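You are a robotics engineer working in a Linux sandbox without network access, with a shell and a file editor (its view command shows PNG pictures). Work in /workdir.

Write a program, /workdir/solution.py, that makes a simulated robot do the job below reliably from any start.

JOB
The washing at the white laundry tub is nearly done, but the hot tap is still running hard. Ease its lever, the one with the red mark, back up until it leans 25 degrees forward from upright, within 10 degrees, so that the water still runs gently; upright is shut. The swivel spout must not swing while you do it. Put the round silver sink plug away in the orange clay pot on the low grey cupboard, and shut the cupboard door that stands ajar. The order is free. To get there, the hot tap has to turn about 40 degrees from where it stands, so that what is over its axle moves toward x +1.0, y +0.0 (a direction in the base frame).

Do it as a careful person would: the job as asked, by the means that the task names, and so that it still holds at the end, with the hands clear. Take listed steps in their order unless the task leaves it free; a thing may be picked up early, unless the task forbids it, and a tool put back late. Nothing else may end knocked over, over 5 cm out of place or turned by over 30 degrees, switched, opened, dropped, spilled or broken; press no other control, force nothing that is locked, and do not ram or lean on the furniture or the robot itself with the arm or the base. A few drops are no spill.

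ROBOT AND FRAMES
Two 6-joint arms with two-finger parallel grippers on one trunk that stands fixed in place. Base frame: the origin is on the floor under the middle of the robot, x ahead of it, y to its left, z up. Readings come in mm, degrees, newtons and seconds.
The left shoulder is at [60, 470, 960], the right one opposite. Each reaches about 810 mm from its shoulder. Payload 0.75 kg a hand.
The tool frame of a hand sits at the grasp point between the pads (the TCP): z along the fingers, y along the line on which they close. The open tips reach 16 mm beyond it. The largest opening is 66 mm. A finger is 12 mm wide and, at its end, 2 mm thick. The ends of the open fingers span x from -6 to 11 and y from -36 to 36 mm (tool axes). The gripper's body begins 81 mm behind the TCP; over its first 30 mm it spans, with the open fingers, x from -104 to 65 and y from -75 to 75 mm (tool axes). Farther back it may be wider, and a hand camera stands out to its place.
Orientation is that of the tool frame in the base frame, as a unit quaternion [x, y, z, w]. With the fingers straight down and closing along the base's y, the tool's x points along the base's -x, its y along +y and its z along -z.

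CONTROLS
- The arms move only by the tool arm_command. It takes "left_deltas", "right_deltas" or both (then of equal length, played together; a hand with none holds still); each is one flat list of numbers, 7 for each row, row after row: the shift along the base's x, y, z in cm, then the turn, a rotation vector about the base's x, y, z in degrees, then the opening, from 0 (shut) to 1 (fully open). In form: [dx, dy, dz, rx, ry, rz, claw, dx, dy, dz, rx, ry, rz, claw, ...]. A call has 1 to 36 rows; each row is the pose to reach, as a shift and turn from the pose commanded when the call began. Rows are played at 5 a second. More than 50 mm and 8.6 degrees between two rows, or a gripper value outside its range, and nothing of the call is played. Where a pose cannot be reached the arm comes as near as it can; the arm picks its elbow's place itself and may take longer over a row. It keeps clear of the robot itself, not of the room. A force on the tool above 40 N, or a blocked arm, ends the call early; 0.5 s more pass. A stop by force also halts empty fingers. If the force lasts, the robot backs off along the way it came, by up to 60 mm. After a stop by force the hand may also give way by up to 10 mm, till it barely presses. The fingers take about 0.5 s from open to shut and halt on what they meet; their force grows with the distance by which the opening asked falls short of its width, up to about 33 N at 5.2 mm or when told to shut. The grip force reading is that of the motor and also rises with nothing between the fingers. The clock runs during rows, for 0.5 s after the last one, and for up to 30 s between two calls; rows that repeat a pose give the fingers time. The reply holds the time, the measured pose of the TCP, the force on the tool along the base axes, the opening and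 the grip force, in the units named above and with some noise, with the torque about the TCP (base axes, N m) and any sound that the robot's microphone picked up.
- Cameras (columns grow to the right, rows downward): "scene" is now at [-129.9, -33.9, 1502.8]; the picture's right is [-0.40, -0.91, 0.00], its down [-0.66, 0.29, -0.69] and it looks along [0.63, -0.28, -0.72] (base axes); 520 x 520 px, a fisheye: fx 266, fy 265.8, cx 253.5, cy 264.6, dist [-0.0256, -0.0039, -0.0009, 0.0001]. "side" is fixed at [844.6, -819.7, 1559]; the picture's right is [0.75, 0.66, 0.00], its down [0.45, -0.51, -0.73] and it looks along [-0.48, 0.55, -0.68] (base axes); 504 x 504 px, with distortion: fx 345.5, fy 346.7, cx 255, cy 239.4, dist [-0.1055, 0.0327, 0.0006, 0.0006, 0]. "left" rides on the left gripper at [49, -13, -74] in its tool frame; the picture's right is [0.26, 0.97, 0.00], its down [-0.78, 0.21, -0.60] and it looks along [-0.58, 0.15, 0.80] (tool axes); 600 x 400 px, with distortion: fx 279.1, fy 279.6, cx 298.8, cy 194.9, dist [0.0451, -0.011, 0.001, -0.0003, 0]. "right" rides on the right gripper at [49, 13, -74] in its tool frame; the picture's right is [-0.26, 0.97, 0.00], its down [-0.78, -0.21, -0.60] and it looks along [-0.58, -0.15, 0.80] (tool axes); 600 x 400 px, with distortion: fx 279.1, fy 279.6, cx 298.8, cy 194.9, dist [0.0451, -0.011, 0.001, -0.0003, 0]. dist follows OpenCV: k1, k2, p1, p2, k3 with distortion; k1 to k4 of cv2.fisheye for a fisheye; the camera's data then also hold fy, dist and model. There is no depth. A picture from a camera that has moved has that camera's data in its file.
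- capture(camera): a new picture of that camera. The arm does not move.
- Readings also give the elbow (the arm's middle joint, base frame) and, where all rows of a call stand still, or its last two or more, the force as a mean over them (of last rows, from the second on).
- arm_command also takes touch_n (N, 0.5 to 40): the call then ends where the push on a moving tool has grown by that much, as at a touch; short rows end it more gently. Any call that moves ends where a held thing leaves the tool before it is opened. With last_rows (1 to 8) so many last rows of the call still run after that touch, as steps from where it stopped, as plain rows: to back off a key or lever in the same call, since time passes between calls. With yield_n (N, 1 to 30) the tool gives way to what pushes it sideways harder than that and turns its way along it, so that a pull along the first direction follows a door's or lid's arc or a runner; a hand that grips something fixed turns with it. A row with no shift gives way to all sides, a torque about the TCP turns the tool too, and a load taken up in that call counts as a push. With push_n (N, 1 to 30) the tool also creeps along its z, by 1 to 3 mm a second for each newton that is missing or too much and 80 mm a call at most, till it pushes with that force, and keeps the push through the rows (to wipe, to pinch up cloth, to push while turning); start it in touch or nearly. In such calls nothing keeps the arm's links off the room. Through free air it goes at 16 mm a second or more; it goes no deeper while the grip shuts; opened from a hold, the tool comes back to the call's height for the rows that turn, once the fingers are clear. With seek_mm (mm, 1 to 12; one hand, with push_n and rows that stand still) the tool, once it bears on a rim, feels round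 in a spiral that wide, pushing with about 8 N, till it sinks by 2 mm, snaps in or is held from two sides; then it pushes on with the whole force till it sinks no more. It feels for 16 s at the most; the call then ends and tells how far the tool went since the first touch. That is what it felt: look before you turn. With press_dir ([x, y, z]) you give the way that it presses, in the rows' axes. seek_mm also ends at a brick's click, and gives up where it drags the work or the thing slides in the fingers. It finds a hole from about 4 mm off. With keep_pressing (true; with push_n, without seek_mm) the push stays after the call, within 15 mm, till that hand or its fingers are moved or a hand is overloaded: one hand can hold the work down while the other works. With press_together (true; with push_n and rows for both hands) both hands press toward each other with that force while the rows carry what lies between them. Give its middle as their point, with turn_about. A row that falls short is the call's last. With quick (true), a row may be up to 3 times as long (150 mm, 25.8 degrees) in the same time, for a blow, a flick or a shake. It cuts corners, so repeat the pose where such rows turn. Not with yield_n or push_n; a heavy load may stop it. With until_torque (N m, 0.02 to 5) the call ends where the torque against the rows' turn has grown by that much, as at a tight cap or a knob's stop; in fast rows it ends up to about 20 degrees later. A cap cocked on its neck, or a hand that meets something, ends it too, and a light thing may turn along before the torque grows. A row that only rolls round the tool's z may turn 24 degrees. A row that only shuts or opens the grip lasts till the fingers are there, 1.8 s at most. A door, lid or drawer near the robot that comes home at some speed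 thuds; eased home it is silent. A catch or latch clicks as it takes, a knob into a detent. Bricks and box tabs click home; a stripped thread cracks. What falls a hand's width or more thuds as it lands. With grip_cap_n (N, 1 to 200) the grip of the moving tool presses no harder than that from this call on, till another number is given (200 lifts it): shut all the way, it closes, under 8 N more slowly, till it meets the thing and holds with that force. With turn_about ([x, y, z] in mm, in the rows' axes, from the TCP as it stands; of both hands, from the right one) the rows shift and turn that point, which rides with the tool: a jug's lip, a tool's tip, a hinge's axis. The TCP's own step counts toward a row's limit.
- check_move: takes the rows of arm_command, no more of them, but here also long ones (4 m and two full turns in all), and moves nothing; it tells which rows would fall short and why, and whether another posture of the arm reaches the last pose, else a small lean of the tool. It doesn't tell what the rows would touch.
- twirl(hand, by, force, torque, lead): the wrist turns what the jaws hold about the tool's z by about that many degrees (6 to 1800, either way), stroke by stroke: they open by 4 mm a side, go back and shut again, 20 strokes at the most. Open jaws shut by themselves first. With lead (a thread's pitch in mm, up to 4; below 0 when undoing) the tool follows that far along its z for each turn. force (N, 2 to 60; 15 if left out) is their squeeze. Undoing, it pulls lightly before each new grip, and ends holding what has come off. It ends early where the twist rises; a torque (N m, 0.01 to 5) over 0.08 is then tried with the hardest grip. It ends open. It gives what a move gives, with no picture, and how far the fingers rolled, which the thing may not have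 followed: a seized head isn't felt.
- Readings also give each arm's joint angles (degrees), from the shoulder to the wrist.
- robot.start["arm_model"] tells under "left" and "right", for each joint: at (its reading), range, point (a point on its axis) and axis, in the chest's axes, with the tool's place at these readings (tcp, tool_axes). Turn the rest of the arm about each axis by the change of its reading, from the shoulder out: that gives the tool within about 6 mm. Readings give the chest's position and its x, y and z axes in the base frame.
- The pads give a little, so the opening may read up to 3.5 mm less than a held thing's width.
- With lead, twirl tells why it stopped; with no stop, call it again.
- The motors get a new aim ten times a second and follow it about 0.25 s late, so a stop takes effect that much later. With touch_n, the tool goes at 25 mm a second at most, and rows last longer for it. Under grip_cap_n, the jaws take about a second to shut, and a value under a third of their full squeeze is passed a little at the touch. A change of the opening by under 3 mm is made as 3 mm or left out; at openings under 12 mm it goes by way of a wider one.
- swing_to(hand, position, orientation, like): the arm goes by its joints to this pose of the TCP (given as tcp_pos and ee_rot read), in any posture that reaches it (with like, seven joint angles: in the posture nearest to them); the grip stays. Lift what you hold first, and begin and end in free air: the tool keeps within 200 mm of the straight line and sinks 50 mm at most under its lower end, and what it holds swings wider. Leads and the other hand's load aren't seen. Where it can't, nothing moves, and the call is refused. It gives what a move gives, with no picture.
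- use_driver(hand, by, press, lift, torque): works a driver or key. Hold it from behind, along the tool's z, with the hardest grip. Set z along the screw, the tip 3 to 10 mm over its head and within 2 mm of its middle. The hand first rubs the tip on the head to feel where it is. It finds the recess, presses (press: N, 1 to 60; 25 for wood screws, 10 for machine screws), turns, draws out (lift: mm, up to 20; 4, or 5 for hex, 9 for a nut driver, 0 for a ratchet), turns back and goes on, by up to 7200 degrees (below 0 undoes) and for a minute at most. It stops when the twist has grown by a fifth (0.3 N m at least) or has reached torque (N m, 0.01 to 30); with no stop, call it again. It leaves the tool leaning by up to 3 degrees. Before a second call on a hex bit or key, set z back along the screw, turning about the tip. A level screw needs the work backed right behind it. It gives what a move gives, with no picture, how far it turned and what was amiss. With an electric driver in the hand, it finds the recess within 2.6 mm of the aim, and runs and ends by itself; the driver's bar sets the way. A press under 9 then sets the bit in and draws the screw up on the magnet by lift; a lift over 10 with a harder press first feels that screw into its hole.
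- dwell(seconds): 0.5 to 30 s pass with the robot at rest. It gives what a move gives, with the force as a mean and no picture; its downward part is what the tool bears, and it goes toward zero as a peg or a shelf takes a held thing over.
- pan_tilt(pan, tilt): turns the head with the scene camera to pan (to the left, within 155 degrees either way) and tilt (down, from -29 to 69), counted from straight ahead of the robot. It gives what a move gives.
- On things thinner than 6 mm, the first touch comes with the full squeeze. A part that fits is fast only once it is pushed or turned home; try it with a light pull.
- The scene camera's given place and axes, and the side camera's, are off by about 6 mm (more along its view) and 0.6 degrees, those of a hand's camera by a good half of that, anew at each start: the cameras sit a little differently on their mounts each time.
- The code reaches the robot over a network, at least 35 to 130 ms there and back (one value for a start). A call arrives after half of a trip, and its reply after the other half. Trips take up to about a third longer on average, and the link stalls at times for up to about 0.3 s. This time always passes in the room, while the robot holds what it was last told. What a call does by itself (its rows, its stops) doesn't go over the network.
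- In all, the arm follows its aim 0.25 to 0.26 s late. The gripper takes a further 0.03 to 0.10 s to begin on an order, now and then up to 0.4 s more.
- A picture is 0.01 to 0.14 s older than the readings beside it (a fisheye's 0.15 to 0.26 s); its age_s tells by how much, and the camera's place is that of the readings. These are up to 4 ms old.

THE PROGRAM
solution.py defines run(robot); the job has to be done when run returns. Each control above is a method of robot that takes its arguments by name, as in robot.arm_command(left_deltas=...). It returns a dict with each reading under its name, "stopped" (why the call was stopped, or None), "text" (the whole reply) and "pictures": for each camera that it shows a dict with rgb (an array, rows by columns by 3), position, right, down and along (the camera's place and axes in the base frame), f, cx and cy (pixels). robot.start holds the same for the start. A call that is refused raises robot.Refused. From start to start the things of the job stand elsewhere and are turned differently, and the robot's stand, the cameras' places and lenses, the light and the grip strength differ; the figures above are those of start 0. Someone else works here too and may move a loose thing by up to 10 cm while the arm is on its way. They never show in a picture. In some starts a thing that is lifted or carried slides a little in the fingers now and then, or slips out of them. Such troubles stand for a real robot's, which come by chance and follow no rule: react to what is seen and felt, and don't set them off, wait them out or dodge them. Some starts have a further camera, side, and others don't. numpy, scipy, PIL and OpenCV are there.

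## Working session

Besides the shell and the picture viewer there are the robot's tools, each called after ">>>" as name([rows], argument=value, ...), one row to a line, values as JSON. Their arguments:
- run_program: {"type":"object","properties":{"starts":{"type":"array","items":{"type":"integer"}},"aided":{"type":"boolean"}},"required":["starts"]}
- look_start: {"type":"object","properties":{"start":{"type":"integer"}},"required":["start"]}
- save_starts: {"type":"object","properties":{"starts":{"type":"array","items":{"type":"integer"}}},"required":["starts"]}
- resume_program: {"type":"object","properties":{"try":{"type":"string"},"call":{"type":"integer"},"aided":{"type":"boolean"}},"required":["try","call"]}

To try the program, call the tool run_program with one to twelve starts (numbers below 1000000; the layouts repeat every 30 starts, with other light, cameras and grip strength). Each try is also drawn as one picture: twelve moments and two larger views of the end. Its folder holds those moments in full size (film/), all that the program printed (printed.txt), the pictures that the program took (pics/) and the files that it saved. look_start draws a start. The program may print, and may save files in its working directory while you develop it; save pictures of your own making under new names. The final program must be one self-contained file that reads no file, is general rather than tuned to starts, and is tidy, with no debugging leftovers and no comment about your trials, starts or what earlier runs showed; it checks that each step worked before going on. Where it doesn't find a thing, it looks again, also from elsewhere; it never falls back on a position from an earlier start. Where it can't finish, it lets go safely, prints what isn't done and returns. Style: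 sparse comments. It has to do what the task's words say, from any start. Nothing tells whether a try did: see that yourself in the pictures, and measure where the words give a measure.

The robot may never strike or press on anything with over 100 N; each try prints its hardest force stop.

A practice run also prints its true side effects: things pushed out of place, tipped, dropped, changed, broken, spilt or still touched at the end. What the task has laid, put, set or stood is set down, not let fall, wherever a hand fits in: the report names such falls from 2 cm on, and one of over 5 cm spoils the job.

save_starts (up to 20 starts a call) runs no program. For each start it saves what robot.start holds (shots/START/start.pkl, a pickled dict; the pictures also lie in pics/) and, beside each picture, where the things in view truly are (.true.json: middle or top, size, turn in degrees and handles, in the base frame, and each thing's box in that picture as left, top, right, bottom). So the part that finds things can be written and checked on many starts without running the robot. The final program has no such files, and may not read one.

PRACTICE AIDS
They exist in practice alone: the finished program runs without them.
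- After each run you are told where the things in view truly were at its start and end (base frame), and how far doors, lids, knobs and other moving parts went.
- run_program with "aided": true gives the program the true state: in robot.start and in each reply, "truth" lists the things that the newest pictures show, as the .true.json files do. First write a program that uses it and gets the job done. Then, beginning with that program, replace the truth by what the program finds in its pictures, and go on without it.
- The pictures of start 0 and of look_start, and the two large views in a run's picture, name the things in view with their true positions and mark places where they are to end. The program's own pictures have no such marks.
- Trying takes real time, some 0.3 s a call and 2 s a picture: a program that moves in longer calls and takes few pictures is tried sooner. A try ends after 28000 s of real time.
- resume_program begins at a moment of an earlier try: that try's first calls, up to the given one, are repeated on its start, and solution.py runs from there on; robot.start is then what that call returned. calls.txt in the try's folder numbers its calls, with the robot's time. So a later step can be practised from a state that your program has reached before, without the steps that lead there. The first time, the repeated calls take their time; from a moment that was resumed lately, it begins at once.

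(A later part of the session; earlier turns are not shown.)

```bash
cd /workdir/dev; cat p6_cupboard.py; cat k2.py
```

```text
# ---------------------------------------------------------------- the door

PUSH_RADIUS, PUSH_DEPTH = 290.0, 38.0
FINGERTIP = np.array([TIP_X[1], 0, TIP_Z])
LOOKOUTS = [((215, -385, 140), 90), ((290, -280, 170), 90), ((230, -480, 170), 75), ((370, -360, 170), 72),
            ((300, -120, 170), 90)]


def survey(hand, find, name, first=0):
    """Look down on the cupboard from one place after another until find(view, pot) has a result."""
    for offset, dip in LOOKOUTS[first:] + LOOKOUTS[:first]:
        hand.swing(hand.chain.shoulder + offset, aim(0, dip))
        view = hand.look()
        pot = find_pot(view)
        found = None if pot is None else find(view, pot)
        note('survey', name, pot, vars(found) if isinstance(found, Door) else found)  #DEV
        if found is not None:
            return found, pot
    raise Failed(f"{name} is not to be seen")


def from_above(hand, point, dip, lead):
    """Tool axes with the camera on top. Heading off the arm's line by lead keeps the wrist's roll in its range."""
    return aim(heading(point - hand.chain.shoulder) + lead, dip, 180)


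def push_door(hand, door, pot, beyond):
    """Lower the shut fingers before the door and push it along its arc until its catch clicks."""
    def pose(angle, out, up=-PUSH_DEPTH, dip=None, lead=25):
        point = door.hinge + PUSH_RADIUS * door.along(angle) - out * door.through(angle) + up * UP
        R = from_above(hand, point, dip or min(60 + angle, 85), lead)
        return point - R @ FINGERTIP, R

    def off_door(points):
        return (points - door.hinge) @ door.through(door.angle)

    hand.swing(*pose(door.angle, 55, 210, 45, 40))
    hand.move(*pose(door.angle, 55, 140, 45, 40), within=10)
    strip = find_strip(hand.look(), pot, lambda p: door.spans(p, door.angle) & (np.abs(off_door(p)) < 55))
    note('near strip', strip, None if strip is None else off_door(strip[0]))  #DEV
    if strip is None:
        return
    door.hinge = door.hinge + off_door(strip[0].mean(0)) * door.through(door.angle)
    hand.set_claw(0.0)
    angle = door.angle
    if hand.move(*pose(angle, 35, 25)) and hand.move(*pose(angle, 35), step=10):
        for angle in np.linspace(door.angle, 0, int(door.angle / 5) + 2)[1:]:
            hand.move(*pose(angle, 0), step=7, within=np.inf)
            note('push', round(angle, 1), hand.pos, hand.q, hand.force, hand.stopped, 'click' in hand.text)  #DEV
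            if hand.stopped or "click" in hand.text:
                break
        else:
            hand.move(*pose(0, -beyond), step=3, within=np.inf, touch_n=25)
            note('press', hand.pos, hand.force, hand.stopped, 'click' in hand.text)  #DEV
    hand.move(hand.pos - 20 * door.through(angle), within=10)
    hand.rise(door.hinge[2] + 180)
    hand.set_claw(1.0)


def shut_door(hand):
    door, pot = survey(hand, see_door, "the door that stands ajar")
    for beyond in (10, 20, 30):
        push_door(hand, door, pot, beyond)
        door, pot = survey(hand, lambda view, pot: see_door(view, pot, door), "the door")
        if door.angle < 2.5:
            return
    raise Failed(f"the door stands open by {door.angle:.0f} degrees")


# ---------------------------------------------------------------- the plug

KNOB_IN_TOOL = np.array([2.0, 0, 6.5])
OVER_RIM = UP * (POT_HEIGHT + 18)
LEAD, LET_GO = 12, 0.45


def box(*spans):
    grid = np.meshgrid(*(np.linspace(a, b, int((b - a) / 8) + 2) for a, b in spans))
    return np.stack(grid, -1).reshape(-1, 3)


def clearance(pos, R, claw, pot):
    """The least distance between the hand at this pose and the pot's wall."""
    body = np.vstack([*finger_corners(66 * claw, np.arange(0, 98, 3)),
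                      box((-104, 30), (-75, 75), (-111, -81)), box((30, 68), (-33, 7), (-111, -64))])
    points = pos + body @ R.T - pot
    section = np.c_[np.hypot(points[:, 0], points[:, 1]), points[:, 2]] - [POT_OUTSIDE[0] - 3.5, 0]
    wall = np.array([POT_RADIUS - POT_OUTSIDE[0], POT_HEIGHT - 3])
    nearest = np.clip(section @ wall / (wall @ wall), 0, 1)[:, None] * wall
    return np.linalg.norm(section - nearest, axis=1).min() - 4


def on_knob(foot, R):
    """Where the TCP is when it holds the plug's knob with the plug's foot here."""
    return foot + UP * KNOB_Z - R @ KNOB_IN_TOOL


def steepest(hand, foot):
    """The steepest dip that holds the plug here with the elbow still bent, which keeps the force reading low."""
    spare = {}
    for dip in range(76, 29, -2):
        R = from_above(hand, foot, dip, LEAD)
        spare[dip] = min(hand.chain.spare_reach(on_knob(foot, R), R), 26)
    return max(spare, key=spare.get)


def choose_grip(hand, plug, pot):
    """The lead and the tool axes for the grip that keeps the hand clear of the pot."""
    options, level = [], max(steepest(hand, pot + OVER_RIM), 52)
    for lead in (-LEAD, LEAD, -25, 25, -40, 40, -60, 60, -80, 80):
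        for dip in (46, 52, 58, 64, 70):
            R = from_above(hand, plug, dip, lead)
            spare = hand.chain.spare_reach(on_knob(plug + UP * 160, R), R)
            if spare > 8:
                room = clearance(on_knob(plug, R), R, 1.0, pot)
                merit = min(room, 25) + 0.3 * min(spare, 30) - 0.05 * abs(lead) - 0.2 * abs(dip - level)
                options.append((merit, lead, dip))
    if not options:
        raise Failed("the plug is out of reach")
    _, lead, dip = max(options)
    note('grip choice', max(options))  #DEV
    return lead, from_above(hand, plug, dip, lead)


def grip_plug(hand, plug, pot):
    """Come down on the plug's knob and grip it. Gives the plug, the pot and the hand's lead, or None."""
    for _ in range(4):
        lead, R = choose_grip(hand, plug, pot)
        hand.swing(on_knob(plug + UP * 160, R), R)
        for height in (110, 50, 18, 0, 0):
            view = hand.look()
            before, plug = plug, find_plug(view, plug, 150)
            if plug is None:
                note('plug lost', height)  #DEV
                return None
            pot = np.r_[pot[:2], plug[2]]
            seen = follow_pot(view, pot)
            pot = pot if seen is None else seen
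            room = clearance(on_knob(plug, R), R, 1.0, pot)
            note('approach', height, plug, seen, round(room), hand.pos, hand.q, hand.force)  #DEV
            if np.linalg.norm((plug - before)[:2]) > 10 + height / 6 or room < 4:
                break
            if not hand.move(on_knob(plug + UP * height, R), R, step=12, within=3 + height / 20):
                break
        else:
            hand.set_claw(0.0)
            note('gripped', hand.width)  #DEV
            return (plug, pot, lead) if holds_plug(hand) else None
        hand.rise(plug[2] + 180)
    return None


def holds_plug(hand):
    return hand.claw == 0 and 8 < hand.width < 30


def carry(hand, foot, R, **options):
    """Bring the held plug's foot to this place. False if the plug is lost or the way is blocked."""
    for _ in range(2):
        arrived = hand.move(on_knob(foot, R), R, **options)
        note('carry', foot, hand.pos - on_knob(foot, R), hand.width, hand.q, hand.force, hand.stopped)  #DEV
        if arrived or not holds_plug(hand):
            break
    return arrived and holds_plug(hand)


def pot_beside_plug(hand, pot):
    view = hand.look()
    knob = hand.pos + hand.R @ KNOB_IN_TOOL
    view.hide(knob - UP * (KNOB_Z - PLUG_RIM_Z) + CIRCLE * (PLUG_RADIUS + 3))
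    seen = follow_pot(view, pot)
    note('pot', seen, getattr(view, 'dbg', None))  #DEV
    return seen


def lower_plug(hand, plug, pot, lead):
    """Lift the plug over the pot, lower it as far as the hand fits in and let go. Gives the pot, or None."""
    away = unit(plug - pot) * max(0, POT_RADIUS + PLUG_RADIUS + 15 - np.linalg.norm(plug - pot))
    if not carry(hand, plug + away + OVER_RIM, hand.R, step=12):
        return None
    for _ in range(4):
        R = from_above(hand, pot, steepest(hand, pot + OVER_RIM), np.sign(lead) * LEAD)
        depths = (h for h in range(12, 110, 2) if clearance(on_knob(pot + UP * h, R), R, LET_GO, pot) > 4)
        for height in (OVER_RIM, UP * (POT_HEIGHT - 12), UP * next(depths, 110)):
            if not carry(hand, pot + height, R, step=12 if height is OVER_RIM else 7, within=3):
                return None
            seen = pot_beside_plug(hand, pot)
            before, pot = pot, pot if seen is None else seen
            if np.linalg.norm(pot - before) > 10 or (seen is None and height is OVER_RIM):
                break
        else:
            hand.set_claw(LET_GO)
            return pot
        hand.rise(on_knob(pot + OVER_RIM, R)[2])
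        if seen is None:
            carry(hand, pot + OVER_RIM + UP * 50 - 90 * unit(R[:, 2] * [1, 1, 0]), R)
            pot = pot_beside_plug(hand, pot)
            if pot is None:
                break
    return None


def put_back(hand, plug, R):
    """Set the plug down where it was taken from."""
    hand.rise(on_knob(plug + OVER_RIM, R)[2])
    if carry(hand, plug + OVER_RIM, R):
        carry(hand, plug, R, step=8)


def check_pot(hand, pot, lead):
    """Look into the pot from above: is the plug in it?"""
    for height in (170, 220):
        R = from_above(hand, pot, min(steepest(hand, pot + UP * height), 56), np.sign(lead) * LEAD)
        hand.move(on_knob(pot + UP * height, R) - 10 * R[:, 2], R, within=12)
        view = hand.look()
        seen = follow_pot(view, pot)
        ok = seen is not None and plug_in_pot(view, seen); note('check', seen, view.dbg, ok)  #DEV
        if seen is not None:
            pot = seen
            if plug_in_pot(view, pot):
                return True
    return False


def let_go(hand, z):
    """Open the fingers a little, rise to this height, and open them fully there."""
    if hand.claw < LET_GO:
        hand.set_claw(LET_GO)
    hand.rise(z)
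    hand.set_claw(1.0)


def stow_plug(hand):
    for attempt in range(5):
        plug, pot = survey(hand, spot_plug, "the plug", attempt)
        gripped = grip_plug(hand, plug, pot)
        if gripped:
            (plug, pot, lead), R = gripped, hand.R
            try:
                seen = lower_plug(hand, plug, pot, lead)
                pot = pot if seen is None else seen
            finally:
                if holds_plug(hand):
                    put_back(hand, plug, R)
        let_go(hand, pot[2] + 190)
        if gripped and check_pot(hand, pot, lead):
            return
    raise Failed("the plug could not be brought into the pot")


def leave_cupboard(hand):
    """Let go, rise clear of the cupboard and return to the first lookout."""
    offset, dip = LOOKOUTS[0]
    if hand.claw < 1 or hand.pos[2] < hand.chain.shoulder[2]:
        let_go(hand, hand.chain.shoulder[2] + 30)
    hand.swing(hand.chain.shoulder + offset, aim(0, dip))


exec(open('/workdir/solution.py').read())
for s in (0,1,19):
    d=pickle.load(open(f'/workdir/shots/{s}/start.pkl','rb'))
    class F: start=d
    h=Hand(F,'left');r=Hand(F,'right')
    print([(round(h.chain.spare_reach(h.chain.shoulder+o,aim(0,dip))),h.posture(h.chain.shoulder+o,aim(0,dip))) for o,dip in LOOKOUTS])
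    print(r.posture(*r.home),r.q,[r.posture(r.chain.shoulder+o,aim(y,30),-1) for o,y in TAP_LOOKOUTS])
```

```bash
cd /workdir/dev; cat p1_head.py; cat p7_run.py; cat mk.sh
```

```text
"""Ease the hot tap back, shut the cupboard door, and put the sink plug into the clay pot.

The arms' readings are a few degrees off the truth, so every target is measured by the camera of the
hand that is to touch it, again and again as the hand comes nearer. Units are mm, degrees and newtons.
"""
import cv2
import numpy as np
from scipy.optimize import least_squares
from scipy.spatial.transform import Rotation as Rot

UP = np.array([0.0, 0.0, 1.0])


class Failed(Exception):
    """A step cannot be finished."""


# ---------------------------------------------------------------- geometry

def unit(v):
    v = np.asarray(v, float)
    return v / np.linalg.norm(v, axis=-1, keepdims=True)


def turn(rotvec):
    return Rot.from_rotvec(rotvec, degrees=True).as_matrix()


def turn_between(start, end):
    return Rot.from_matrix(end @ start.T).as_rotvec(degrees=True)


def heading(v):
    return np.degrees(np.arctan2(v[1], v[0]))


def toward(yaw, rise=0.0):
    a, e = np.radians(yaw), np.radians(rise)
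    return np.stack(np.broadcast_arrays(np.cos(a) * np.cos(e), np.sin(a) * np.cos(e), np.sin(e)), -1)


def aim(yaw, dip, roll=0.0):
    """Tool axes for fingers that head along yaw and point down by dip; roll 0 has the camera below."""
    level = np.array([[0, 0, 1.0], [0, 1, 0], [-1, 0, 0]])
    return Rot.from_euler("ZYX", [yaw, dip, roll], degrees=True).as_matrix() @ level


def sample(image, uv, outside=0.0):
    flat = np.ascontiguousarray(uv, np.float32).reshape(-1, 2)
    rows = -(-len(flat) // 1024)
    grid = np.resize(flat, (rows, 1024, 2))
    out = cv2.remap(image, grid, None, cv2.INTER_LINEAR, borderValue=(outside,) * 4)
    return out.reshape((-1,) + image.shape[2:])[:len(flat)].reshape(uv.shape[:-1] + image.shape[2:])


def blur(image, sigma):
    return cv2.GaussianBlur(np.asarray(image, np.float32), (0, 0), sigma)


def climb(score, centre, spread, first=2000, rounds=10):
    """Maximise a score that takes many guesses at once: a wide random scan, then ever narrower ones."""
    rng = np.random.default_rng(0)
    spread = np.asarray(spread, float)
    guesses = centre + spread * rng.uniform(-1, 1, (first, len(spread)))
    values = np.concatenate([score(part) for part in np.array_split(guesses, first // 400 + 1)])
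    for k in range(rounds):
        keep = np.argsort(-values)[:max(2, 12 - 2 * k)]
        guesses, values = guesses[keep], values[keep]
        near = guesses[rng.integers(len(keep), size=300)]
        near = near + spread * 0.2 * 0.72**k * rng.normal(size=near.shape)
        guesses, values = np.vstack([guesses, near]), np.r_[values, score(near)]
    return guesses[values.argmax()], values.max()


class View:
    """A picture with its camera."""

    def __init__(self, picture):
        self.rgb = np.asarray(picture["rgb"], np.float32)
        self.pos = np.array(picture["position"], float)
        self.R = Rot.from_matrix(np.array([picture[k] for k in ("right", "down", "along")], float).T).as_matrix()
        self.focal = np.array([picture["f"], picture.get("fy", picture["f"])], float)
        self.centre = np.array([picture["cx"], picture["cy"]], float)
        self.dist = np.array(picture.get("dist", np.zeros(5)), float)
        self.fisheye = picture.get("model") == "fisheye"
        self.clear = np.ones(self.rgb.shape[:2], np.float32)

    def hide(self, points):
        """Mark what lies behind the hull of these points as hidden."""
        hidden = cv2.fillConvexPoly(np.zeros_like(self.clear), cv2.convexHull(self.project(points).astype(np.int32)), 1)
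        self.clear *= 1 - cv2.dilate(hidden, np.ones((9, 9)))

    def project(self, points):
        x, y, z = np.moveaxis((np.asarray(points) - self.pos) @ self.R, -1, 0)
        d = self.dist
        if self.fisheye:
            r = np.hypot(x, y) + 1e-9
            t = np.arctan2(r, z)
            scale = t * np.polyval(np.r_[d[3::-1], 1], t * t) / r
            return np.stack([x * scale, y * scale], -1) * self.focal + self.centre
        x, y = x / np.maximum(z, 1), y / np.maximum(z, 1)
        r2 = np.minimum(x * x + y * y, 3.0)
        scale = 1 + r2 * (d[0] + r2 * (d[1] + r2 * d[4])) + 2 * d[2] * y + 2 * d[3] * x
        return np.stack([x * scale + d[3] * r2, y * scale + d[2] * r2], -1) * self.focal + self.centre

    def rays(self, uv):
        flat = ((np.asarray(uv, float) - self.centre) / self.focal).reshape(-1, 1, 2)
        undistort = cv2.fisheye.undistortPoints if self.fisheye else cv2.undistortPoints
        xy = undistort(flat, np.eye(3), self.dist).reshape(-1, 2)
        return unit(np.c_[xy, np.ones(len(xy))] @ self.R.T).reshape(np.shape(uv)[:-1] + (3,))


# ---------------------------------------------------------------- the arms

class Chain:
    """Kinematics of one arm, from the model that the robot gives."""

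    def __init__(self, start, side):
        m = start["arm_model"][side]
        chest, axes = np.array(start["chest position"], float), np.array(start["chest axes"], float).T
        self.used = [i for i, a in enumerate(m["axis"]) if np.linalg.norm(a) > 0.5]
        self.zero = np.array(m["at"], float)[self.used]
        self.limits = np.array(m["range"], float)[self.used]
        self.points = np.array(m["point"], float)[self.used] @ axes.T + chest
        self.axes = unit(np.array(m["axis"], float)[self.used] @ axes.T)
        self.tcp = axes @ m["tcp"] + chest
        self.tool = Rot.from_matrix(axes @ np.array(m["tool_axes"], float).T).as_matrix()
        self.shoulder = self.points[1]
        self.span = np.linalg.norm(self.points[2] - self.shoulder) + np.linalg.norm(self.points[4] - self.points[2])
        self.hand_length = np.linalg.norm(self.tcp - self.points[4])

    def forward(self, q):
        R, t, points, axes = np.eye(3), np.zeros(3), [], []
        for step, point, axis in zip(turn(self.axes * (q - self.zero)[:, None]), self.points, self.axes):
            points.append(R @ point + t)
            axes.append(R @ axis)
            t = t + R @ (point - step @ point)
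            R = R @ step
        pos = R @ self.tcp + t
        jacobian = np.radians(np.vstack([np.cross(axes, pos - np.array(points)).T, 200 * np.array(axes).T]))
        return pos, R @ self.tool, jacobian

    def inverse(self, pos, R, q):
        """The joint angles near q that give a tool pose, or None."""
        for _ in range(60):
            p, M, J = self.forward(q)
            miss = np.r_[pos - p, 200 * np.radians(turn_between(M, R))]
            if np.linalg.norm(miss) < 0.05:
                return q
            step = np.linalg.solve(J.T @ J + 0.005 * np.eye(6), J.T @ miss)
            q = np.clip(q + step * min(1, 15 / np.abs(step).max()), *self.limits.T)
        return None

    def spare_reach(self, pos, R):
        return self.span - np.linalg.norm(pos - self.hand_length * R[:, 2] - self.shoulder)


# A finger's tip in tool axes, from the pad's middle line outward, and how its edges run back from there.
TIP_Z, TIP_X, TIP_THICK = 16.0, (-1.45, 8.5), 2.0
INNER_EDGE, OUTER_EDGE = np.array([-0.35, 0.094, -1]), np.array([0.206, 0.41, -1])


def finger_corners(width, back):
    """Corners of both fingers' cross-sections at these distances behind the tips."""
    back = np.asarray(back, float)[:, None]
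    xs = TIP_X[0] + INNER_EDGE[0] * back, TIP_X[1] + OUTER_EDGE[0] * back + np.clip(back - 55, 0, 5)
    ys = width / 2 + INNER_EDGE[1] * back, width / 2 + TIP_THICK + OUTER_EDGE[1] * np.minimum(back, 65)
    one = np.vstack([np.hstack([x, y, TIP_Z - back]) for x in xs for y in ys])
    return one, one * [1, -1, 1]


class Hand:
    """One arm. Each joint stays put until its command has crossed a band of friction; moves allow for that."""

    BAND = np.array([0.15, 1.05, 0.35, 0.15, 0.25, 0.15])
    SAG = np.array([0, -1.6, -0.3, 0, 0, 0])

    def __init__(self, robot, side):
        self.robot, self.side = robot, side
        self.chain = Chain(robot.start, side)
        self.claw, self.slack = 1.0, np.zeros(6)
        self.lens_error = np.zeros(3)
        self.read(robot.start)
        camera = View(robot.start["pictures"][side])
        self.lens = self.R.T @ (camera.pos - self.pos)
        self.home = self.pos, self.R

    def read(self, reply):
        self.pos = np.array(reply[self.side + "_tcp_pos"], float)
        self.R = Rot.from_quat(reply[self.side + "_ee_rot"]).as_matrix()
        self.q = np.array(reply[self.side + "_joint angles"], float)[self.chain.used]
        self.force = np.array(reply[self.side + "_contact_force"], float)
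        self.width, self.stopped, self.text = reply[self.side + "_width"], reply["stopped"], reply["text"]

    def posture(self, pos, R, wrist=1):
        """Joint angles for a pose, elbow up, with the wrist bent down (1) or up (-1); None if out of reach."""
        waist = heading(pos - self.chain.hand_length * R[:, 2] - self.chain.shoulder) * np.sign(self.chain.axes[0, 2])
        for roll in (0, -150, 150):
            q = self.chain.inverse(pos, R, np.array([waist, 20, 80, 0, 50 * wrist, roll], float))
            if q is not None and q[2] > 15 and abs(q[3]) < 150 and q[4] * wrist > 0:
                return q
        return None

    def plan(self, pos, R, step):
        shift, spin = pos - self.pos, turn_between(self.R, R)
        p, M, _ = self.chain.forward(self.q)
        count = int(max(np.linalg.norm(shift) / step, np.linalg.norm(spin) / 6)) + 1
        path = [self.q]
        for k in np.arange(1, count + 1) / count:
            q = self.chain.inverse(p + k * shift, turn(k * spin) @ M, path[-1])
            if q is None or np.abs(q - path[-1]).max() > 30:
                return None
            path.append(q)
        return path[1:]

    def play(self, path, **options):
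        slack, last, rows = self.slack, self.q, []
        p0, R0, _ = self.chain.forward(self.q + self.SAG + slack)
        for q in path:
            slack, last = np.clip(slack + 20 * (q - last), -self.BAND, self.BAND), q
            p, R, _ = self.chain.forward(q + self.SAG + slack)
            rows += [*(p - p0) / 10, *turn_between(R0, R), self.claw]
        self.read(self.robot.arm_command(**{self.side + "_deltas": [float(v) for v in rows]}, **options))
        self.slack = np.zeros(6) if self.stopped else np.clip(slack + 0.5 * (last - self.q), -self.BAND, self.BAND)

    def move(self, pos, R=None, step=18.0, within=5.0, **options):
        """Go in a straight line, `step` a row, and correct what is left. False if the move was stopped."""
        R = self.R if R is None else R
        for _ in range(5):
            path = self.plan(np.asarray(pos, float), R, step)
            if path is None:
                raise Failed(f"the {self.side} hand cannot reach {np.round(pos).tolist()}")
            self.play(path[:34] + [path[:34][-1]], **options)
            if self.stopped:
                return False
            if np.linalg.norm(pos - self.pos) < within and np.linalg.norm(turn_between(self.R, R)) < within / 2:
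                break
            step = min(step, 10.0)
        return True

    def swing(self, pos, R, wrist=1):
        """Go through free air by the joints, into the posture with this bend of the wrist."""
        q = self.posture(np.asarray(pos, float), R, wrist)
        if q is None:
            raise Failed(f"the {self.side} hand cannot reach {np.round(pos).tolist()}")
        like = np.zeros(7)
        like[self.chain.used] = q
        for _ in range(2):
            self.read(self.robot.swing_to(hand=self.side, position=[float(v) for v in pos],
                                          orientation=Rot.from_matrix(R).as_quat().tolist(), like=like.tolist()))
            self.slack = np.clip(q - self.q - self.SAG, -self.BAND, self.BAND)
            if not self.stopped:
                return
        raise Failed(f"the {self.side} arm's way is blocked")

    def rise(self, z):
        """Go straight up to at least this height, drawing in as far as the arm's reach asks for."""
        goal = np.r_[self.pos[:2], max(z, self.pos[2])]
        while self.chain.spare_reach(goal, self.R) < min(8, self.chain.spare_reach(self.pos, self.R)):
            goal[:2] -= 2 * unit(goal[:2] - self.chain.shoulder[:2])
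        for _ in range(3):
            if self.pos[2] < z - 8:
                self.move(goal, step=15, within=8)

    def set_claw(self, claw, **options):
        self.claw = claw
        self.play([self.q] * 3, **options)

    def look(self):
        """A picture from the hand, its camera's place corrected and its own fingers masked."""
        view = View(self.robot.capture(camera=self.side)["pictures"][self.side])
        view.pos = view.pos + self.R @ self.lens_error
        for corners in finger_corners(self.width, [0, 30, 55, 60, 68]):
            view.hide(self.pos + corners @ self.R.T)
        return view

    def calibrate(self, view):
        """Find where the camera truly sits on the hand, from the outline of the dark open fingers."""
        run = np.linspace(0.12, 0.88, 12)[:, None]
        low, high = (np.array([x, self.width / 2, TIP_Z]) for x in TIP_X)
        out = high + [0, TIP_THICK, 0]
        edges = np.array([low + 35 * INNER_EDGE * (1 - run), low + (high - low) * run, out + 35 * OUTER_EDGE * run])
        edges = self.pos + np.vstack([edges, edges * [1, -1, 1]]) @ self.R.T
        uv = view.project(edges)
        normal = unit(uv[:, -1:] - uv[:, :1])[..., ::-1] * [1, -1] * np.repeat([1, -1], 3)[:, None, None]
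        shade = np.log(blur(view.rgb.max(2), 1.0) + 40)

        def score(errors):
            at = view.project(edges - (errors @ self.R.T)[:, None, None])
            rise = sum(sample(shade, at + k * normal) - sample(shade, at - k * normal) for k in (1.0, 3.0))
            return np.tanh(rise).mean((1, 2))

        error, fit = climb(score, np.zeros(3), [9, 9, 11], first=6000, rounds=12)
        if fit > 0.4:
            self.lens_error = self.lens_error + error
        return fit > 0.4


# ---------------------------------------------------------------- the job

def run(robot):
    left, right = Hand(robot, "left"), Hand(robot, "right")
    for hand in (left, right):
        hand.calibrate(hand.look())
    for hand, step, leave, task in ((right, ease_tap, leave_tap, "ease the hot tap back"),
                                    (left, shut_door, leave_cupboard, "shut the cupboard door"),
                                    (left, stow_plug, leave_cupboard, "put the plug into the pot")):
        for action, name in ((step, task), (leave, f"draw the {hand.side} hand back")):
            try:
                action(hand)
            except (Failed, robot.Refused) as why:
                print(f"Not done: {name} ({why})")
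#!/bin/bash
# mk.sh dev|final
cd /workdir/dev
P="p1_head.py p3_tapsee.py p5_tap.py p2_plugsee.py p4_doorsee.py p6_cupboard.py p7_run.py"
if [ "$1" = final ]; then cat $P | grep -v '#DEV' > ../solution.py; else cat $P x_rec.py x9.py > ../solution.py; fi
python3 -c "import ast;ast.parse(open('/workdir/solution.py').read())"; wc -l ../solution.py
```

```bash
cd /workdir/dev; cat p3_tapsee.py p5_tap.py
```

```text
# ---------------------------------------------------------------- seeing the tap

# The tap's tubes (two ends and a radius) and its black ring, measured from the red mark on the hot lever's axle.
TAP_TUBES = [((0, -72.5, 36), (0, -72.5, 110), 12), ((0, -72.5, 110), (0, -72.5, 190), 12),
             ((0, -72.5, -38), (0, -72.5, 20), 22.5), ((0, -20, 0), (0, -50, 0), 13), ((0, -96, 0), (0, -130, 0), 13),
             ((0, -137, 16), (0, -147.5, 82), 7)]
TAP_RING = 13 * toward(180, np.linspace(-60, 60, 13)) + [0, -31.5, 0]
LEVER_RADIUS, STREAKS_LEAN_MORE = 7.0, 2.5


def on_lever(lean, radius):
    """A point of the hot lever, which splays outward a little, when it leans toward the robot by this angle."""
    return radius * toward(180, 90 - np.asarray(lean, float)) + [0, 0.157 * radius - 10.5, 0]


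def red_spots(view):
    """Pixels of small, strongly red patches, the reddest first."""
    r, g, b = np.moveaxis(blur(view.rgb, 0.7), -1, 0)
    red = np.clip((r - np.maximum(g, b) - np.abs(g - b)) / (r + 30) - 0.15, 0, 1) * view.clear
    spot = blur(red, 1.5) - 1.5 * blur(red, 12)
    peaks = np.argwhere((spot == cv2.dilate(spot, np.ones((21, 21)))) & (spot > 0.012))
    rows, columns = np.indices(red.shape)
    for v, u in sorted(peaks, key=lambda p: -spot[tuple(p)])[:4]:
        weight = red**2 * (np.hypot(rows - v, columns - u) < 18)
        yield np.array([np.sum(weight * columns), np.sum(weight * rows)]) / weight.sum()


def streak_field(view):
    """How clearly, and which way, the picture is streaked at each pixel. Chrome tubes are streaked lengthwise."""
    shade = np.sqrt(blur(view.rgb, 0.7) + 10)
    gx, gy = (cv2.Sobel(shade, cv2.CV_32F, *d) / 8 for d in ((1, 0), (0, 1)))
    xx, yy, xy = (blur(p.mean(2), 1.3) for p in (gx * gx, gy * gy, gx * gy))
    return np.dstack([xx - yy, 2 * xy]) * (view.clear / (xx + yy + 0.01))[..., None]


def tube_score(view, field, start, end, radius):
    """How well tubes between these ends (one for each guess) match the streaks: inside them, and not beside."""
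    side = unit(np.cross(end - start, start - view.pos))
    pixel = np.linalg.norm((start + end) / 2 - view.pos, axis=-1, keepdims=True) / view.focal[0]
    offsets = np.hstack([(radius - pixel) * np.linspace(-1, 1, 5), (radius + 4.5 * pixel) * [-1, 1]])
    along = start[:, None] + (end - start)[:, None] * np.linspace(0, 1, 9)[:, None]
    uv = view.project(along[:, :, None] + side[:, None, None] * offsets[:, None, :, None])
    u, v = np.moveaxis(unit(np.gradient(uv, axis=1) + 1e-9), -1, 0)
    match = np.clip(np.sum(sample(field, uv) * np.stack([v * v - u * u, -2 * u * v], -1), -1), 0, 1) ** 3
    return match.mean(1) @ [0.25, 0.17, 0.16, 0.17, 0.25, -0.25, -0.25]


class Tap:
    """The tap as one picture shows it: its red mark and its axes in the frame of the hand's readings."""

    def __init__(self, view, spot, near, far, lean=None):
        self.view, self.field = view, streak_field(view)
        ray, shade = view.rays(spot), np.log(blur(view.rgb.max(2), 0.8) + 20)
        tubes = TAP_TUBES + ([] if lean is None else 2 * [(on_lever(lean, 20), on_lever(lean, 76), LEVER_RADIUS)])

        def poses(guesses):
            return view.pos + ray * np.exp(guesses[:, :1]), turn(guesses[:, 1:])

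        def score(guesses):
            mark, axes = poses(guesses)
            streaks = sum(tube_score(view, self.field, mark + axes @ a, mark + axes @ b, r) for a, b, r in tubes)
            left, ring, right = (sample(shade, view.project(mark[:, None] + (TAP_RING + [0, y, 0]) @ axes.swapaxes(1, 2)))
                                 for y in (3, 0, -3))
            dark = np.tanh(np.minimum(left, right) - ring).mean(1)
            return (streaks + 2 * dark) / 6 - np.sum(guesses[:, 1:] ** 2, 1) / 2500

        best, self.fit = climb(score, [np.log(near * far) / 2, 0, 0, 0], [np.log(far / near) / 2, 10, 7, 7], first=4000)
        (self.mark,), (self.axes,) = poses(best[None])

    def lever(self, lean, radius):
        return self.mark + on_lever(lean, radius) @ self.axes.T

    def lean(self):
        """The hot lever's angle from upright, and how well it shows."""
        angles = np.arange(-10, 95, 0.5)
        fits = tube_score(self.view, self.field, self.lever(angles, 20), self.lever(angles, 80), LEVER_RADIUS)
        fits = np.convolve(fits, np.ones(5) / 5, "same")
        return angles[fits.argmax()] - STREAKS_LEAN_MORE, fits.max()


# ---------------------------------------------------------------- the tap

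LEAN_WANTED = 25.0
GRIP_RADIUS, GRIP_YAW = 63.0, -11.0
PINCH = np.array([2.5, 0, 6.0])
TAP_LOOKOUTS = [((340, 240, 70), -15), ((340, 300, 110), -28), ((340, 80, 110), -15), ((320, 250, 70), 15)]


def see_tap(hand, expected=None, lean=None):
    """The tap in a new picture from the hand, or None."""
    view = hand.look()
    spots, near, far = list(red_spots(view)), 200, 800
    if expected is not None:
        distance = np.linalg.norm(expected - view.pos)
        spots = [s for s in spots if np.linalg.norm(view.pos + view.rays(s) * distance - expected) < 60]
        near, far = 0.8 * distance, 1.25 * distance
    taps = [Tap(view, spot, near, far, lean) for spot in spots]
    note('see_tap', [(round(t.fit, 2), str(t.mark), str(turn_between(np.eye(3), t.axes)), str(np.round(t.lean(), 2))) for t in taps])  #DEV
    return max((tap for tap in taps if tap.fit > 0.25), key=lambda tap: tap.fit, default=None)


def search_tap(hand):
    for offset, yaw in TAP_LOOKOUTS:
        hand.swing(hand.chain.shoulder + offset, aim(yaw, 30), wrist=-1)
        tap = see_tap(hand)
        if tap:
            return tap
    raise Failed("the tap with the red mark is not to be seen")


def read_lean(hand, tap):
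    """Look at the lever from the side of its mark: the tap as seen from there, and the lever's lean."""
    for bearing, rise, distance in ((32, 10, 290), (26, 16, 270), (36, 14, 330)):
        R = aim(2 - bearing, 13 + rise)
        hand.move(tap.mark + distance * toward(180 - bearing, rise) - R @ hand.lens, R, step=25, within=12)
        seen = see_tap(hand, tap.mark)
        if seen:
            tap, (lean, fit) = seen, seen.lean()
            if fit > 0.2:
                return tap, lean
    raise Failed("the hot lever's angle cannot be seen")


def turn_lever(hand, tap, lean):
    """Pinch the lever, carry it along its arc to the wanted lean, let go and draw back."""
    back = -toward(GRIP_YAW)
    for gap in (110, 40):
        R = tap.axes @ aim(GRIP_YAW, 7)
        hand.move(tap.lever(lean, GRIP_RADIUS) + gap * back - 5 * UP - R @ PINCH, R)
        tap = see_tap(hand, tap.mark, lean) or tap

    def pitched(done):
        # The wrist rises as the lever does: a shoulder that slid forward would add its friction to the force reading.
        return tap.axes @ aim(GRIP_YAW, 18 * done**2 - 14)

    def bearing():
        arm = hand.pos + hand.R @ PINCH - tap.mark
        return np.degrees(np.arctan2(-arm[0], arm[2]))

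    hand.move(tap.lever(lean, GRIP_RADIUS) - pitched(0) @ PINCH, pitched(0), step=8, within=3)
    hand.set_claw(0.0, grip_cap_n=25)
    note('grip', hand.width, hand.pos, hand.q, hand.force); hand.look()  #DEV
    offset, now = lean - bearing(), lean
    for _ in range(8):
        if abs(LEAN_WANTED - now) < 2 or hand.width < 6:
            break
        goal = now + np.clip(LEAN_WANTED - now, -10, 10)
        R = pitched((goal - lean) / (LEAN_WANTED - lean))
        shift = on_lever(goal, GRIP_RADIUS) - on_lever(now, GRIP_RADIUS)
        hand.move(hand.pos + shift + (hand.R - R) @ PINCH, R, step=3, within=np.inf)
        now = bearing() + offset
        note('turn', round(now, 1), hand.pos + hand.R @ PINCH - tap.lever(now, GRIP_RADIUS), hand.width, hand.force, hand.q, hand.stopped or '')  #DEV
    hand.set_claw(1.0)
    hand.move(hand.pos + 90 * back, within=12)
    return tap


def ease_tap(hand):
    tap, lean = read_lean(hand, search_tap(hand))
    for _ in range(4):
        tap, lean = read_lean(hand, turn_lever(hand, tap, lean))
        if abs(lean - LEAN_WANTED) < 5:
            return
    raise Failed(f"the hot lever leans by {lean:.0f} degrees")


def leave_tap(hand):
    """Let go, draw back from the tap and return to the arm's rest."""
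    hand.set_claw(1.0)
    offset, yaw = TAP_LOOKOUTS[0]
    lookout = hand.chain.shoulder + offset
    if hand.pos[0] > lookout[0] + 250:
        hand.move(hand.pos - 90 * toward(GRIP_YAW), within=15)
    hand.move(lookout, aim(yaw, 30), step=30, within=25)
    hand.swing(*hand.home)
```

```bash
cd /workdir/dev; cat p2_plugsee.py p4_doorsee.py; cat x_rec.py x9.py
```

```text
# ---------------------------------------------------------------- seeing the pot and the plug

POT_HEIGHT, POT_RADIUS, POT_MOUTH, POT_FLOOR_Z = 115.0, 62.0, 55.5, 8.0
POT_LEVELS = np.array([0, 20, 40, 60, 80, 92, 115.0])
POT_OUTSIDE = np.array([39.5, 43.5, 47.5, 51.5, 55.5, 61, POT_RADIUS])
PLUG_RADIUS, PLUG_RIM_Z, KNOB_Z = 34.0, 4.0, 23.0
CIRCLE = toward(np.arange(0, 360, 5.0))


def off_outline(view, rays, foot, levels, radii):
    """How far rays pass outside a round upright thing that stands at foot (or at each of many)."""
    foot = np.asarray(foot)[..., None, None, :]
    reach = (foot[..., 2] + levels - view.pos[2]) / np.minimum(rays[:, 2:], -0.05)
    x, y = (view.pos[k] + rays[:, k, None] * reach - foot[..., k] for k in (0, 1))
    return ((np.hypot(x, y) - radii) * np.abs(rays[:, 2:]) ** 0.5).min(-1)


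def clay_colour(view):
    r, g, b = np.moveaxis(blur(view.rgb, 0.8), -1, 0)
    return ((r - g) / (r + g + 20) > 0.125) & (g > 0.95 * b)


def clay_patches(view):
    """Pixels of the free outline, the middle and the area of each clay-coloured patch, largest first."""
    clay = cv2.morphologyEx((clay_colour(view) * view.clear).astype(np.uint8), cv2.MORPH_OPEN, np.ones((3, 3)))
    inner = cv2.erode(view.clear, np.ones((5, 5)), borderValue=0)
    contours = sorted(cv2.findContours(clay, cv2.RETR_EXTERNAL, cv2.CHAIN_APPROX_NONE)[0], key=cv2.contourArea)
    for contour in contours[:-5:-1]:
        uv = contour[:, 0]
        free = uv[inner[uv[:, 1], uv[:, 0]] > 0]
        if cv2.contourArea(contour) > 300 and len(free) > 50:
            yield free + 0.5 * unit(free - uv.mean(0)), uv.mean(0), cv2.contourArea(contour)


def find_pot(view):
    """The middle of the pot's foot, from its outline and its size; None if no patch has its shape."""
    for outline, middle, area in clay_patches(view):
        rays = view.rays(outline[::len(outline) // 200 + 1])

        def misses(foot):
            return off_outline(view, rays, foot, POT_LEVELS, POT_OUTSIDE)

        foot = view.pos + view.rays(middle) * view.focal[0] * 118 / area**0.5 - UP * POT_HEIGHT / 2
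        foot = least_squares(misses, foot, loss="soft_l1", f_scale=2.0).x
        foot = least_squares(misses, foot, loss="cauchy", f_scale=1.0).x
        distance = np.linalg.norm(foot - view.pos)
        fitting = np.mean(np.abs(misses(foot)) < 1.5 + distance / 250)
        seen = area / (view.focal[0] * 118 / distance) ** 2
        if fitting > 0.6 and seen > 0.6 and distance < 900:
            return foot
    return None


def follow_pot(view, foot):
    """The pot near this place and on its level, from whatever part of its outline shows; or None."""
    outlines = [outline for outline, _, _ in clay_patches(view)]
    if not outlines:
        return None
    outline = np.vstack(outlines)
    every = len(outline) // 150 + 1
    rays = view.rays(outline[::every])

    def score(shifts):
        miss = off_outline(view, rays, foot + shifts, POT_LEVELS, POT_OUTSIDE)
        return (np.exp(-(miss / 2.5) ** 2) - (miss > 6)).sum(-1)

    shift, fit = climb(score, np.zeros(3), [130, 130, 6], first=4000)
    arc = fit * every * np.linalg.norm(foot + shift + UP * POT_HEIGHT - view.pos) / view.focal[0]
    wall = view.project(foot + shift + UP * POT_LEVELS[:, None, None] + CIRCLE * (POT_OUTSIDE[:, None, None] - 6))
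    clear = sample(view.clear, wall)
    filled = np.sum(sample(np.float32(clay_colour(view)), wall) * clear) / (clear.sum() + 1)
    view.dbg = (round(shift[2]), round(arc), round(filled, 2))  #DEV
    return foot + shift * [1, 1, 0] if arc > 70 and filled > 0.6 and abs(shift[2]) < 25 else None


def plug_in_pot(view, foot):
    """Whether a view down into the pot shows something of the plug's size there that is not clay."""
    mouth = np.zeros_like(view.clear)
    cv2.fillConvexPoly(mouth, view.project(foot + UP * POT_HEIGHT + CIRCLE * (POT_MOUTH - 8)).astype(np.int32), 1)
    other = (mouth * view.clear * ~clay_colour(view)).astype(np.uint8)
    area = cv2.morphologyEx(other, cv2.MORPH_OPEN, np.ones((7, 7))).sum()
    share = area * (np.linalg.norm(foot + UP * POT_FLOOR_Z - view.pos) / view.focal[0]) ** 2 / (np.pi * PLUG_RADIUS**2)
    view.dbg = share  #DEV
    return 0.4 < share < 1.6


def plug_candidates(view, near, radius):
    """Places on near's level where a bright disc of about the plug's size shows, the likeliest first."""
    cell = 2.0
    steps = np.arange(-radius, radius + 1, cell)
    grid = near + np.stack(np.broadcast_arrays(steps[None], steps[:, None], PLUG_RIM_Z), -1)
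    uv = view.project(grid)
    steep = unit(grid - view.pos)[..., 2] < -0.55
    shade = np.log(blur(sample(view.rgb, uv).min(2), 0.8) + 30)
    gx, gy = (cv2.Sobel(shade, cv2.CV_32F, *d) / 8 for d in ((1, 0), (0, 1)))
    weight = steep * cv2.erode(sample(view.clear, uv), np.ones((3, 3))) / np.hypot(np.hypot(gx, gy), 0.02)
    y, x = np.mgrid[-22:23, -22:23] * cell
    r = np.hypot(x, y) + 1e-6
    votes = 0
    for size in (0.88, 0.94, 1.0, 1.06, 1.12):
        ring = np.exp(-0.5 * ((r - size * PLUG_RADIUS) / 1.5) ** 2)
        ring /= -ring.sum() * r
        votes = np.maximum(votes, cv2.filter2D(gx * weight, -1, ring * x) + cv2.filter2D(gy * weight, -1, ring * y))
    peaks = np.argwhere((votes == cv2.dilate(votes, np.ones((15, 15)))) & (votes > 0.5))
    view.votes = sorted([votes[tuple(p)] for p in peaks])[::-1]  #DEV
    return [grid[tuple(p)] - UP * PLUG_RIM_Z for p in sorted(peaks, key=lambda p: -votes[tuple(p)])[:4]]


def fit_plug(view, foot):
    """Fit the rim of a plug that lies near foot: its foot, and the share of the rim that was found."""
    shade = blur(view.rgb.min(2), 0.8)
    for window in (7.0, 4.0, 4.0):
        radii = PLUG_RADIUS + np.linspace(-window, window, 41)
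        uv = view.project(foot + UP * PLUG_RIM_Z + CIRCLE[:, None] * radii[:, None])
        fall = -np.gradient(sample(shade, uv), radii, axis=1)
        distance = np.linalg.norm(foot - view.pos)
        pixel = distance / view.focal[0]
        usable = (sample(view.clear, uv).min(1) > 0.99) & (fall.max(1) * pixel > 2.5)
        if usable.sum() < 20:
            return foot, 0.0
        rays = view.rays(uv[np.arange(len(uv)), fall.argmax(1)][usable])

        def misses(at):
            off = off_outline(view, rays, at, np.array([PLUG_RIM_Z]), PLUG_RADIUS)
            return off * distance / np.linalg.norm(at - view.pos)

        foot = least_squares(misses, foot, loss="cauchy", f_scale=0.7).x
    return foot, np.sum(np.abs(misses(foot)) < 0.6 + 0.4 * pixel) / len(CIRCLE)


def find_plug(view, near, radius):
    """The middle of the plug's foot, if it lies within about this radius of near and on its level; or None."""
    for guess in plug_candidates(view, near, radius):
        foot, share = fit_plug(view, guess)
        face = view.project(foot + UP * PLUG_RIM_Z + CIRCLE * np.array([18, 23, 28])[:, None, None])
        dark, bright = np.percentile(sample(view.rgb.max(2), face), [20, 80])
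        level = abs(foot[2] - near[2]) < 0.17 * np.linalg.norm(foot - view.pos)
        if share > 0.45 and dark > 0.55 * bright and level:
            return foot
    return None


def spot_plug(view, pot):
    """The plug anywhere round the pot. From afar, the pot tells the level better than the plug's size does."""
    foot = find_plug(view, pot, 380)
    return None if foot is None else view.pos + (foot - view.pos) * (pot - view.pos)[2] / (foot - view.pos)[2]


# ---------------------------------------------------------------- seeing the door

DOOR_WIDTH, DOOR_STANDS_OUT = 400.0, 23.0


def longest_edge(view, pot, yaws, contrast, wanted):
    """Ends and normal of the longest line before the pot, on its level, that shows a contrast; or None.

    contrast is given a function that tells the brightness at some distances beyond each point of the lines.
    """
    offsets, lengths = np.arange(-560, 40, 2.0), np.arange(-450, 451, 10.0)
    shade, best, most = np.log(blur(view.rgb.mean(2), 0.7) + 20), None, 6
    for yaw in yaws:
        points = pot + toward(yaw) * offsets[:, None, None] + toward(yaw + 90) * lengths[:, None]
        uv = view.project(points)
        flat, clear = sample(shade, uv), cv2.erode(sample(view.clear, uv), np.ones((25, 1))) > 0.99
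        votes = np.tanh(20 * contrast(lambda *mm: np.array([np.roll(flat, -d // 2, 0) for d in mm]))) - 0.35
        total = np.cumsum(np.where(wanted(points), np.where(clear, votes, -0.01), -1), 1)
        runs = total - np.minimum.accumulate(total, 1)
        row, end = np.unravel_index(runs.argmax(), runs.shape)
        if runs[row, end] > most:
            best, most = (points[row, [total[row, :end + 1].argmin(), end]], toward(yaw)), runs[row, end]
    view.dbg = most  #DEV
    return best


def find_front(view, pot):
    """The front edge of the cupboard's top: from there on it is bright and plain."""
    return longest_edge(view, pot, np.arange(-40, 41.0),
                        lambda at: at(*range(4, 32, 2)).min(0) - at(-2, -4).min(0),
                        lambda points: np.abs(points[..., 1] - pot[1]) < 230)


def find_strip(view, pot, wanted):
    """The outer edge of a door's top, which shows as a bright strip."""
    return longest_edge(view, pot, np.arange(-75, 76.0),
                        lambda at: at(4, 8, 12).min(0) - np.maximum(at(-4)[0], at(18, 20, 22, 24).min(0)), wanted)


class Door:
    """A door's top: its hinge, the heading of the way through it when shut, and how far it stands open."""

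    def __init__(self, hinge, yaw, hinged_right, angle):
        self.hinge, self.yaw, self.sense, self.angle = hinge, yaw, 1 if hinged_right else -1, angle

    def through(self, angle):
        return toward(self.yaw + self.sense * angle)

    def along(self, angle):
        return self.sense * np.cross(UP, self.through(angle))

    def spans(self, points, angle):
        return np.abs((points - self.hinge) @ self.along(angle) - DOOR_WIDTH / 2) < DOOR_WIDTH / 2 - 50


def see_door(view, pot, known=None):
    """The door that stands ajar, or else the known door as it stands now; or None."""
    front = find_front(view, pot)
    note('front', front, view.dbg)  #DEV
    if front is None:
        return None

    def gap(points):
        return (front[0][0] - points) @ front[1] - DOOR_STANDS_OUT

    strip = find_strip(view, pot, lambda p: (gap(p) > -12) & known.spans(p, 0) if known else gap(p) > 15)
    note('strip', strip, view.dbg)  #DEV
    if strip is None:
        return None
    (inner, outer), through = sorted(strip[0], key=gap), strip[1]
    if known:
        middle = (inner + outer) / 2
        angle = np.degrees(np.arctan2(gap(middle), (middle - known.hinge) @ known.along(0)))
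        return Door(known.hinge, known.yaw, known.sense > 0, angle)
    along, angle = unit(outer - inner), np.degrees(np.arcsin(min(gap(outer) / DOOR_WIDTH, 1)))
    sense = np.sign(np.cross(through, along)[2])
    yaw = heading(through) - sense * angle
    return Door(outer - DOOR_WIDTH * along, yaw, sense > 0, angle) if abs(yaw - heading(front[1])) < 12 else None



import pickle
np.set_printoptions(linewidth=200, precision=1, suppress=True, legacy='1.25')
LOG = []
class Rec:
    def __init__(self, robot):
        self._r = robot; self.start = robot.start; self.Refused = robot.Refused; self.tag = ''
        LOG.append(('start', {}, robot.start, ''))
    def __getattr__(self, name):
        f = getattr(self._r, name)
        def g(**kw):
            r = f(**kw); LOG.append((name, kw, r, self.tag)); return r
        return g
def dump():
    pickle.dump(LOG, open('log.pkl', 'wb'))
def truth(r):
    return {t['name']: t for t in r.get('truth', [])}
def note(*a):
    T = truth(LOG[-1][2])
    with open('notes.txt', 'a') as f:
        print(len(LOG) - 1, *[' '.join(str(x).replace('array', '').split()) for x in a], '|', *[f"{k.split()[-1]}={t['now']}" for k, t in T.items() if k in ('hot tap', 'right low cupboard door')], *[f"{k[-4:]}={np.array(t['centre'])}" + (f"/{t['tilt']}" if t.get('tilt') else '') for k, t in T.items() if k in ('plug', 'clay pot')], file=f)

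job = run
def run(robot):
    try:
        job(Rec(robot))
    finally:
        dump()
```

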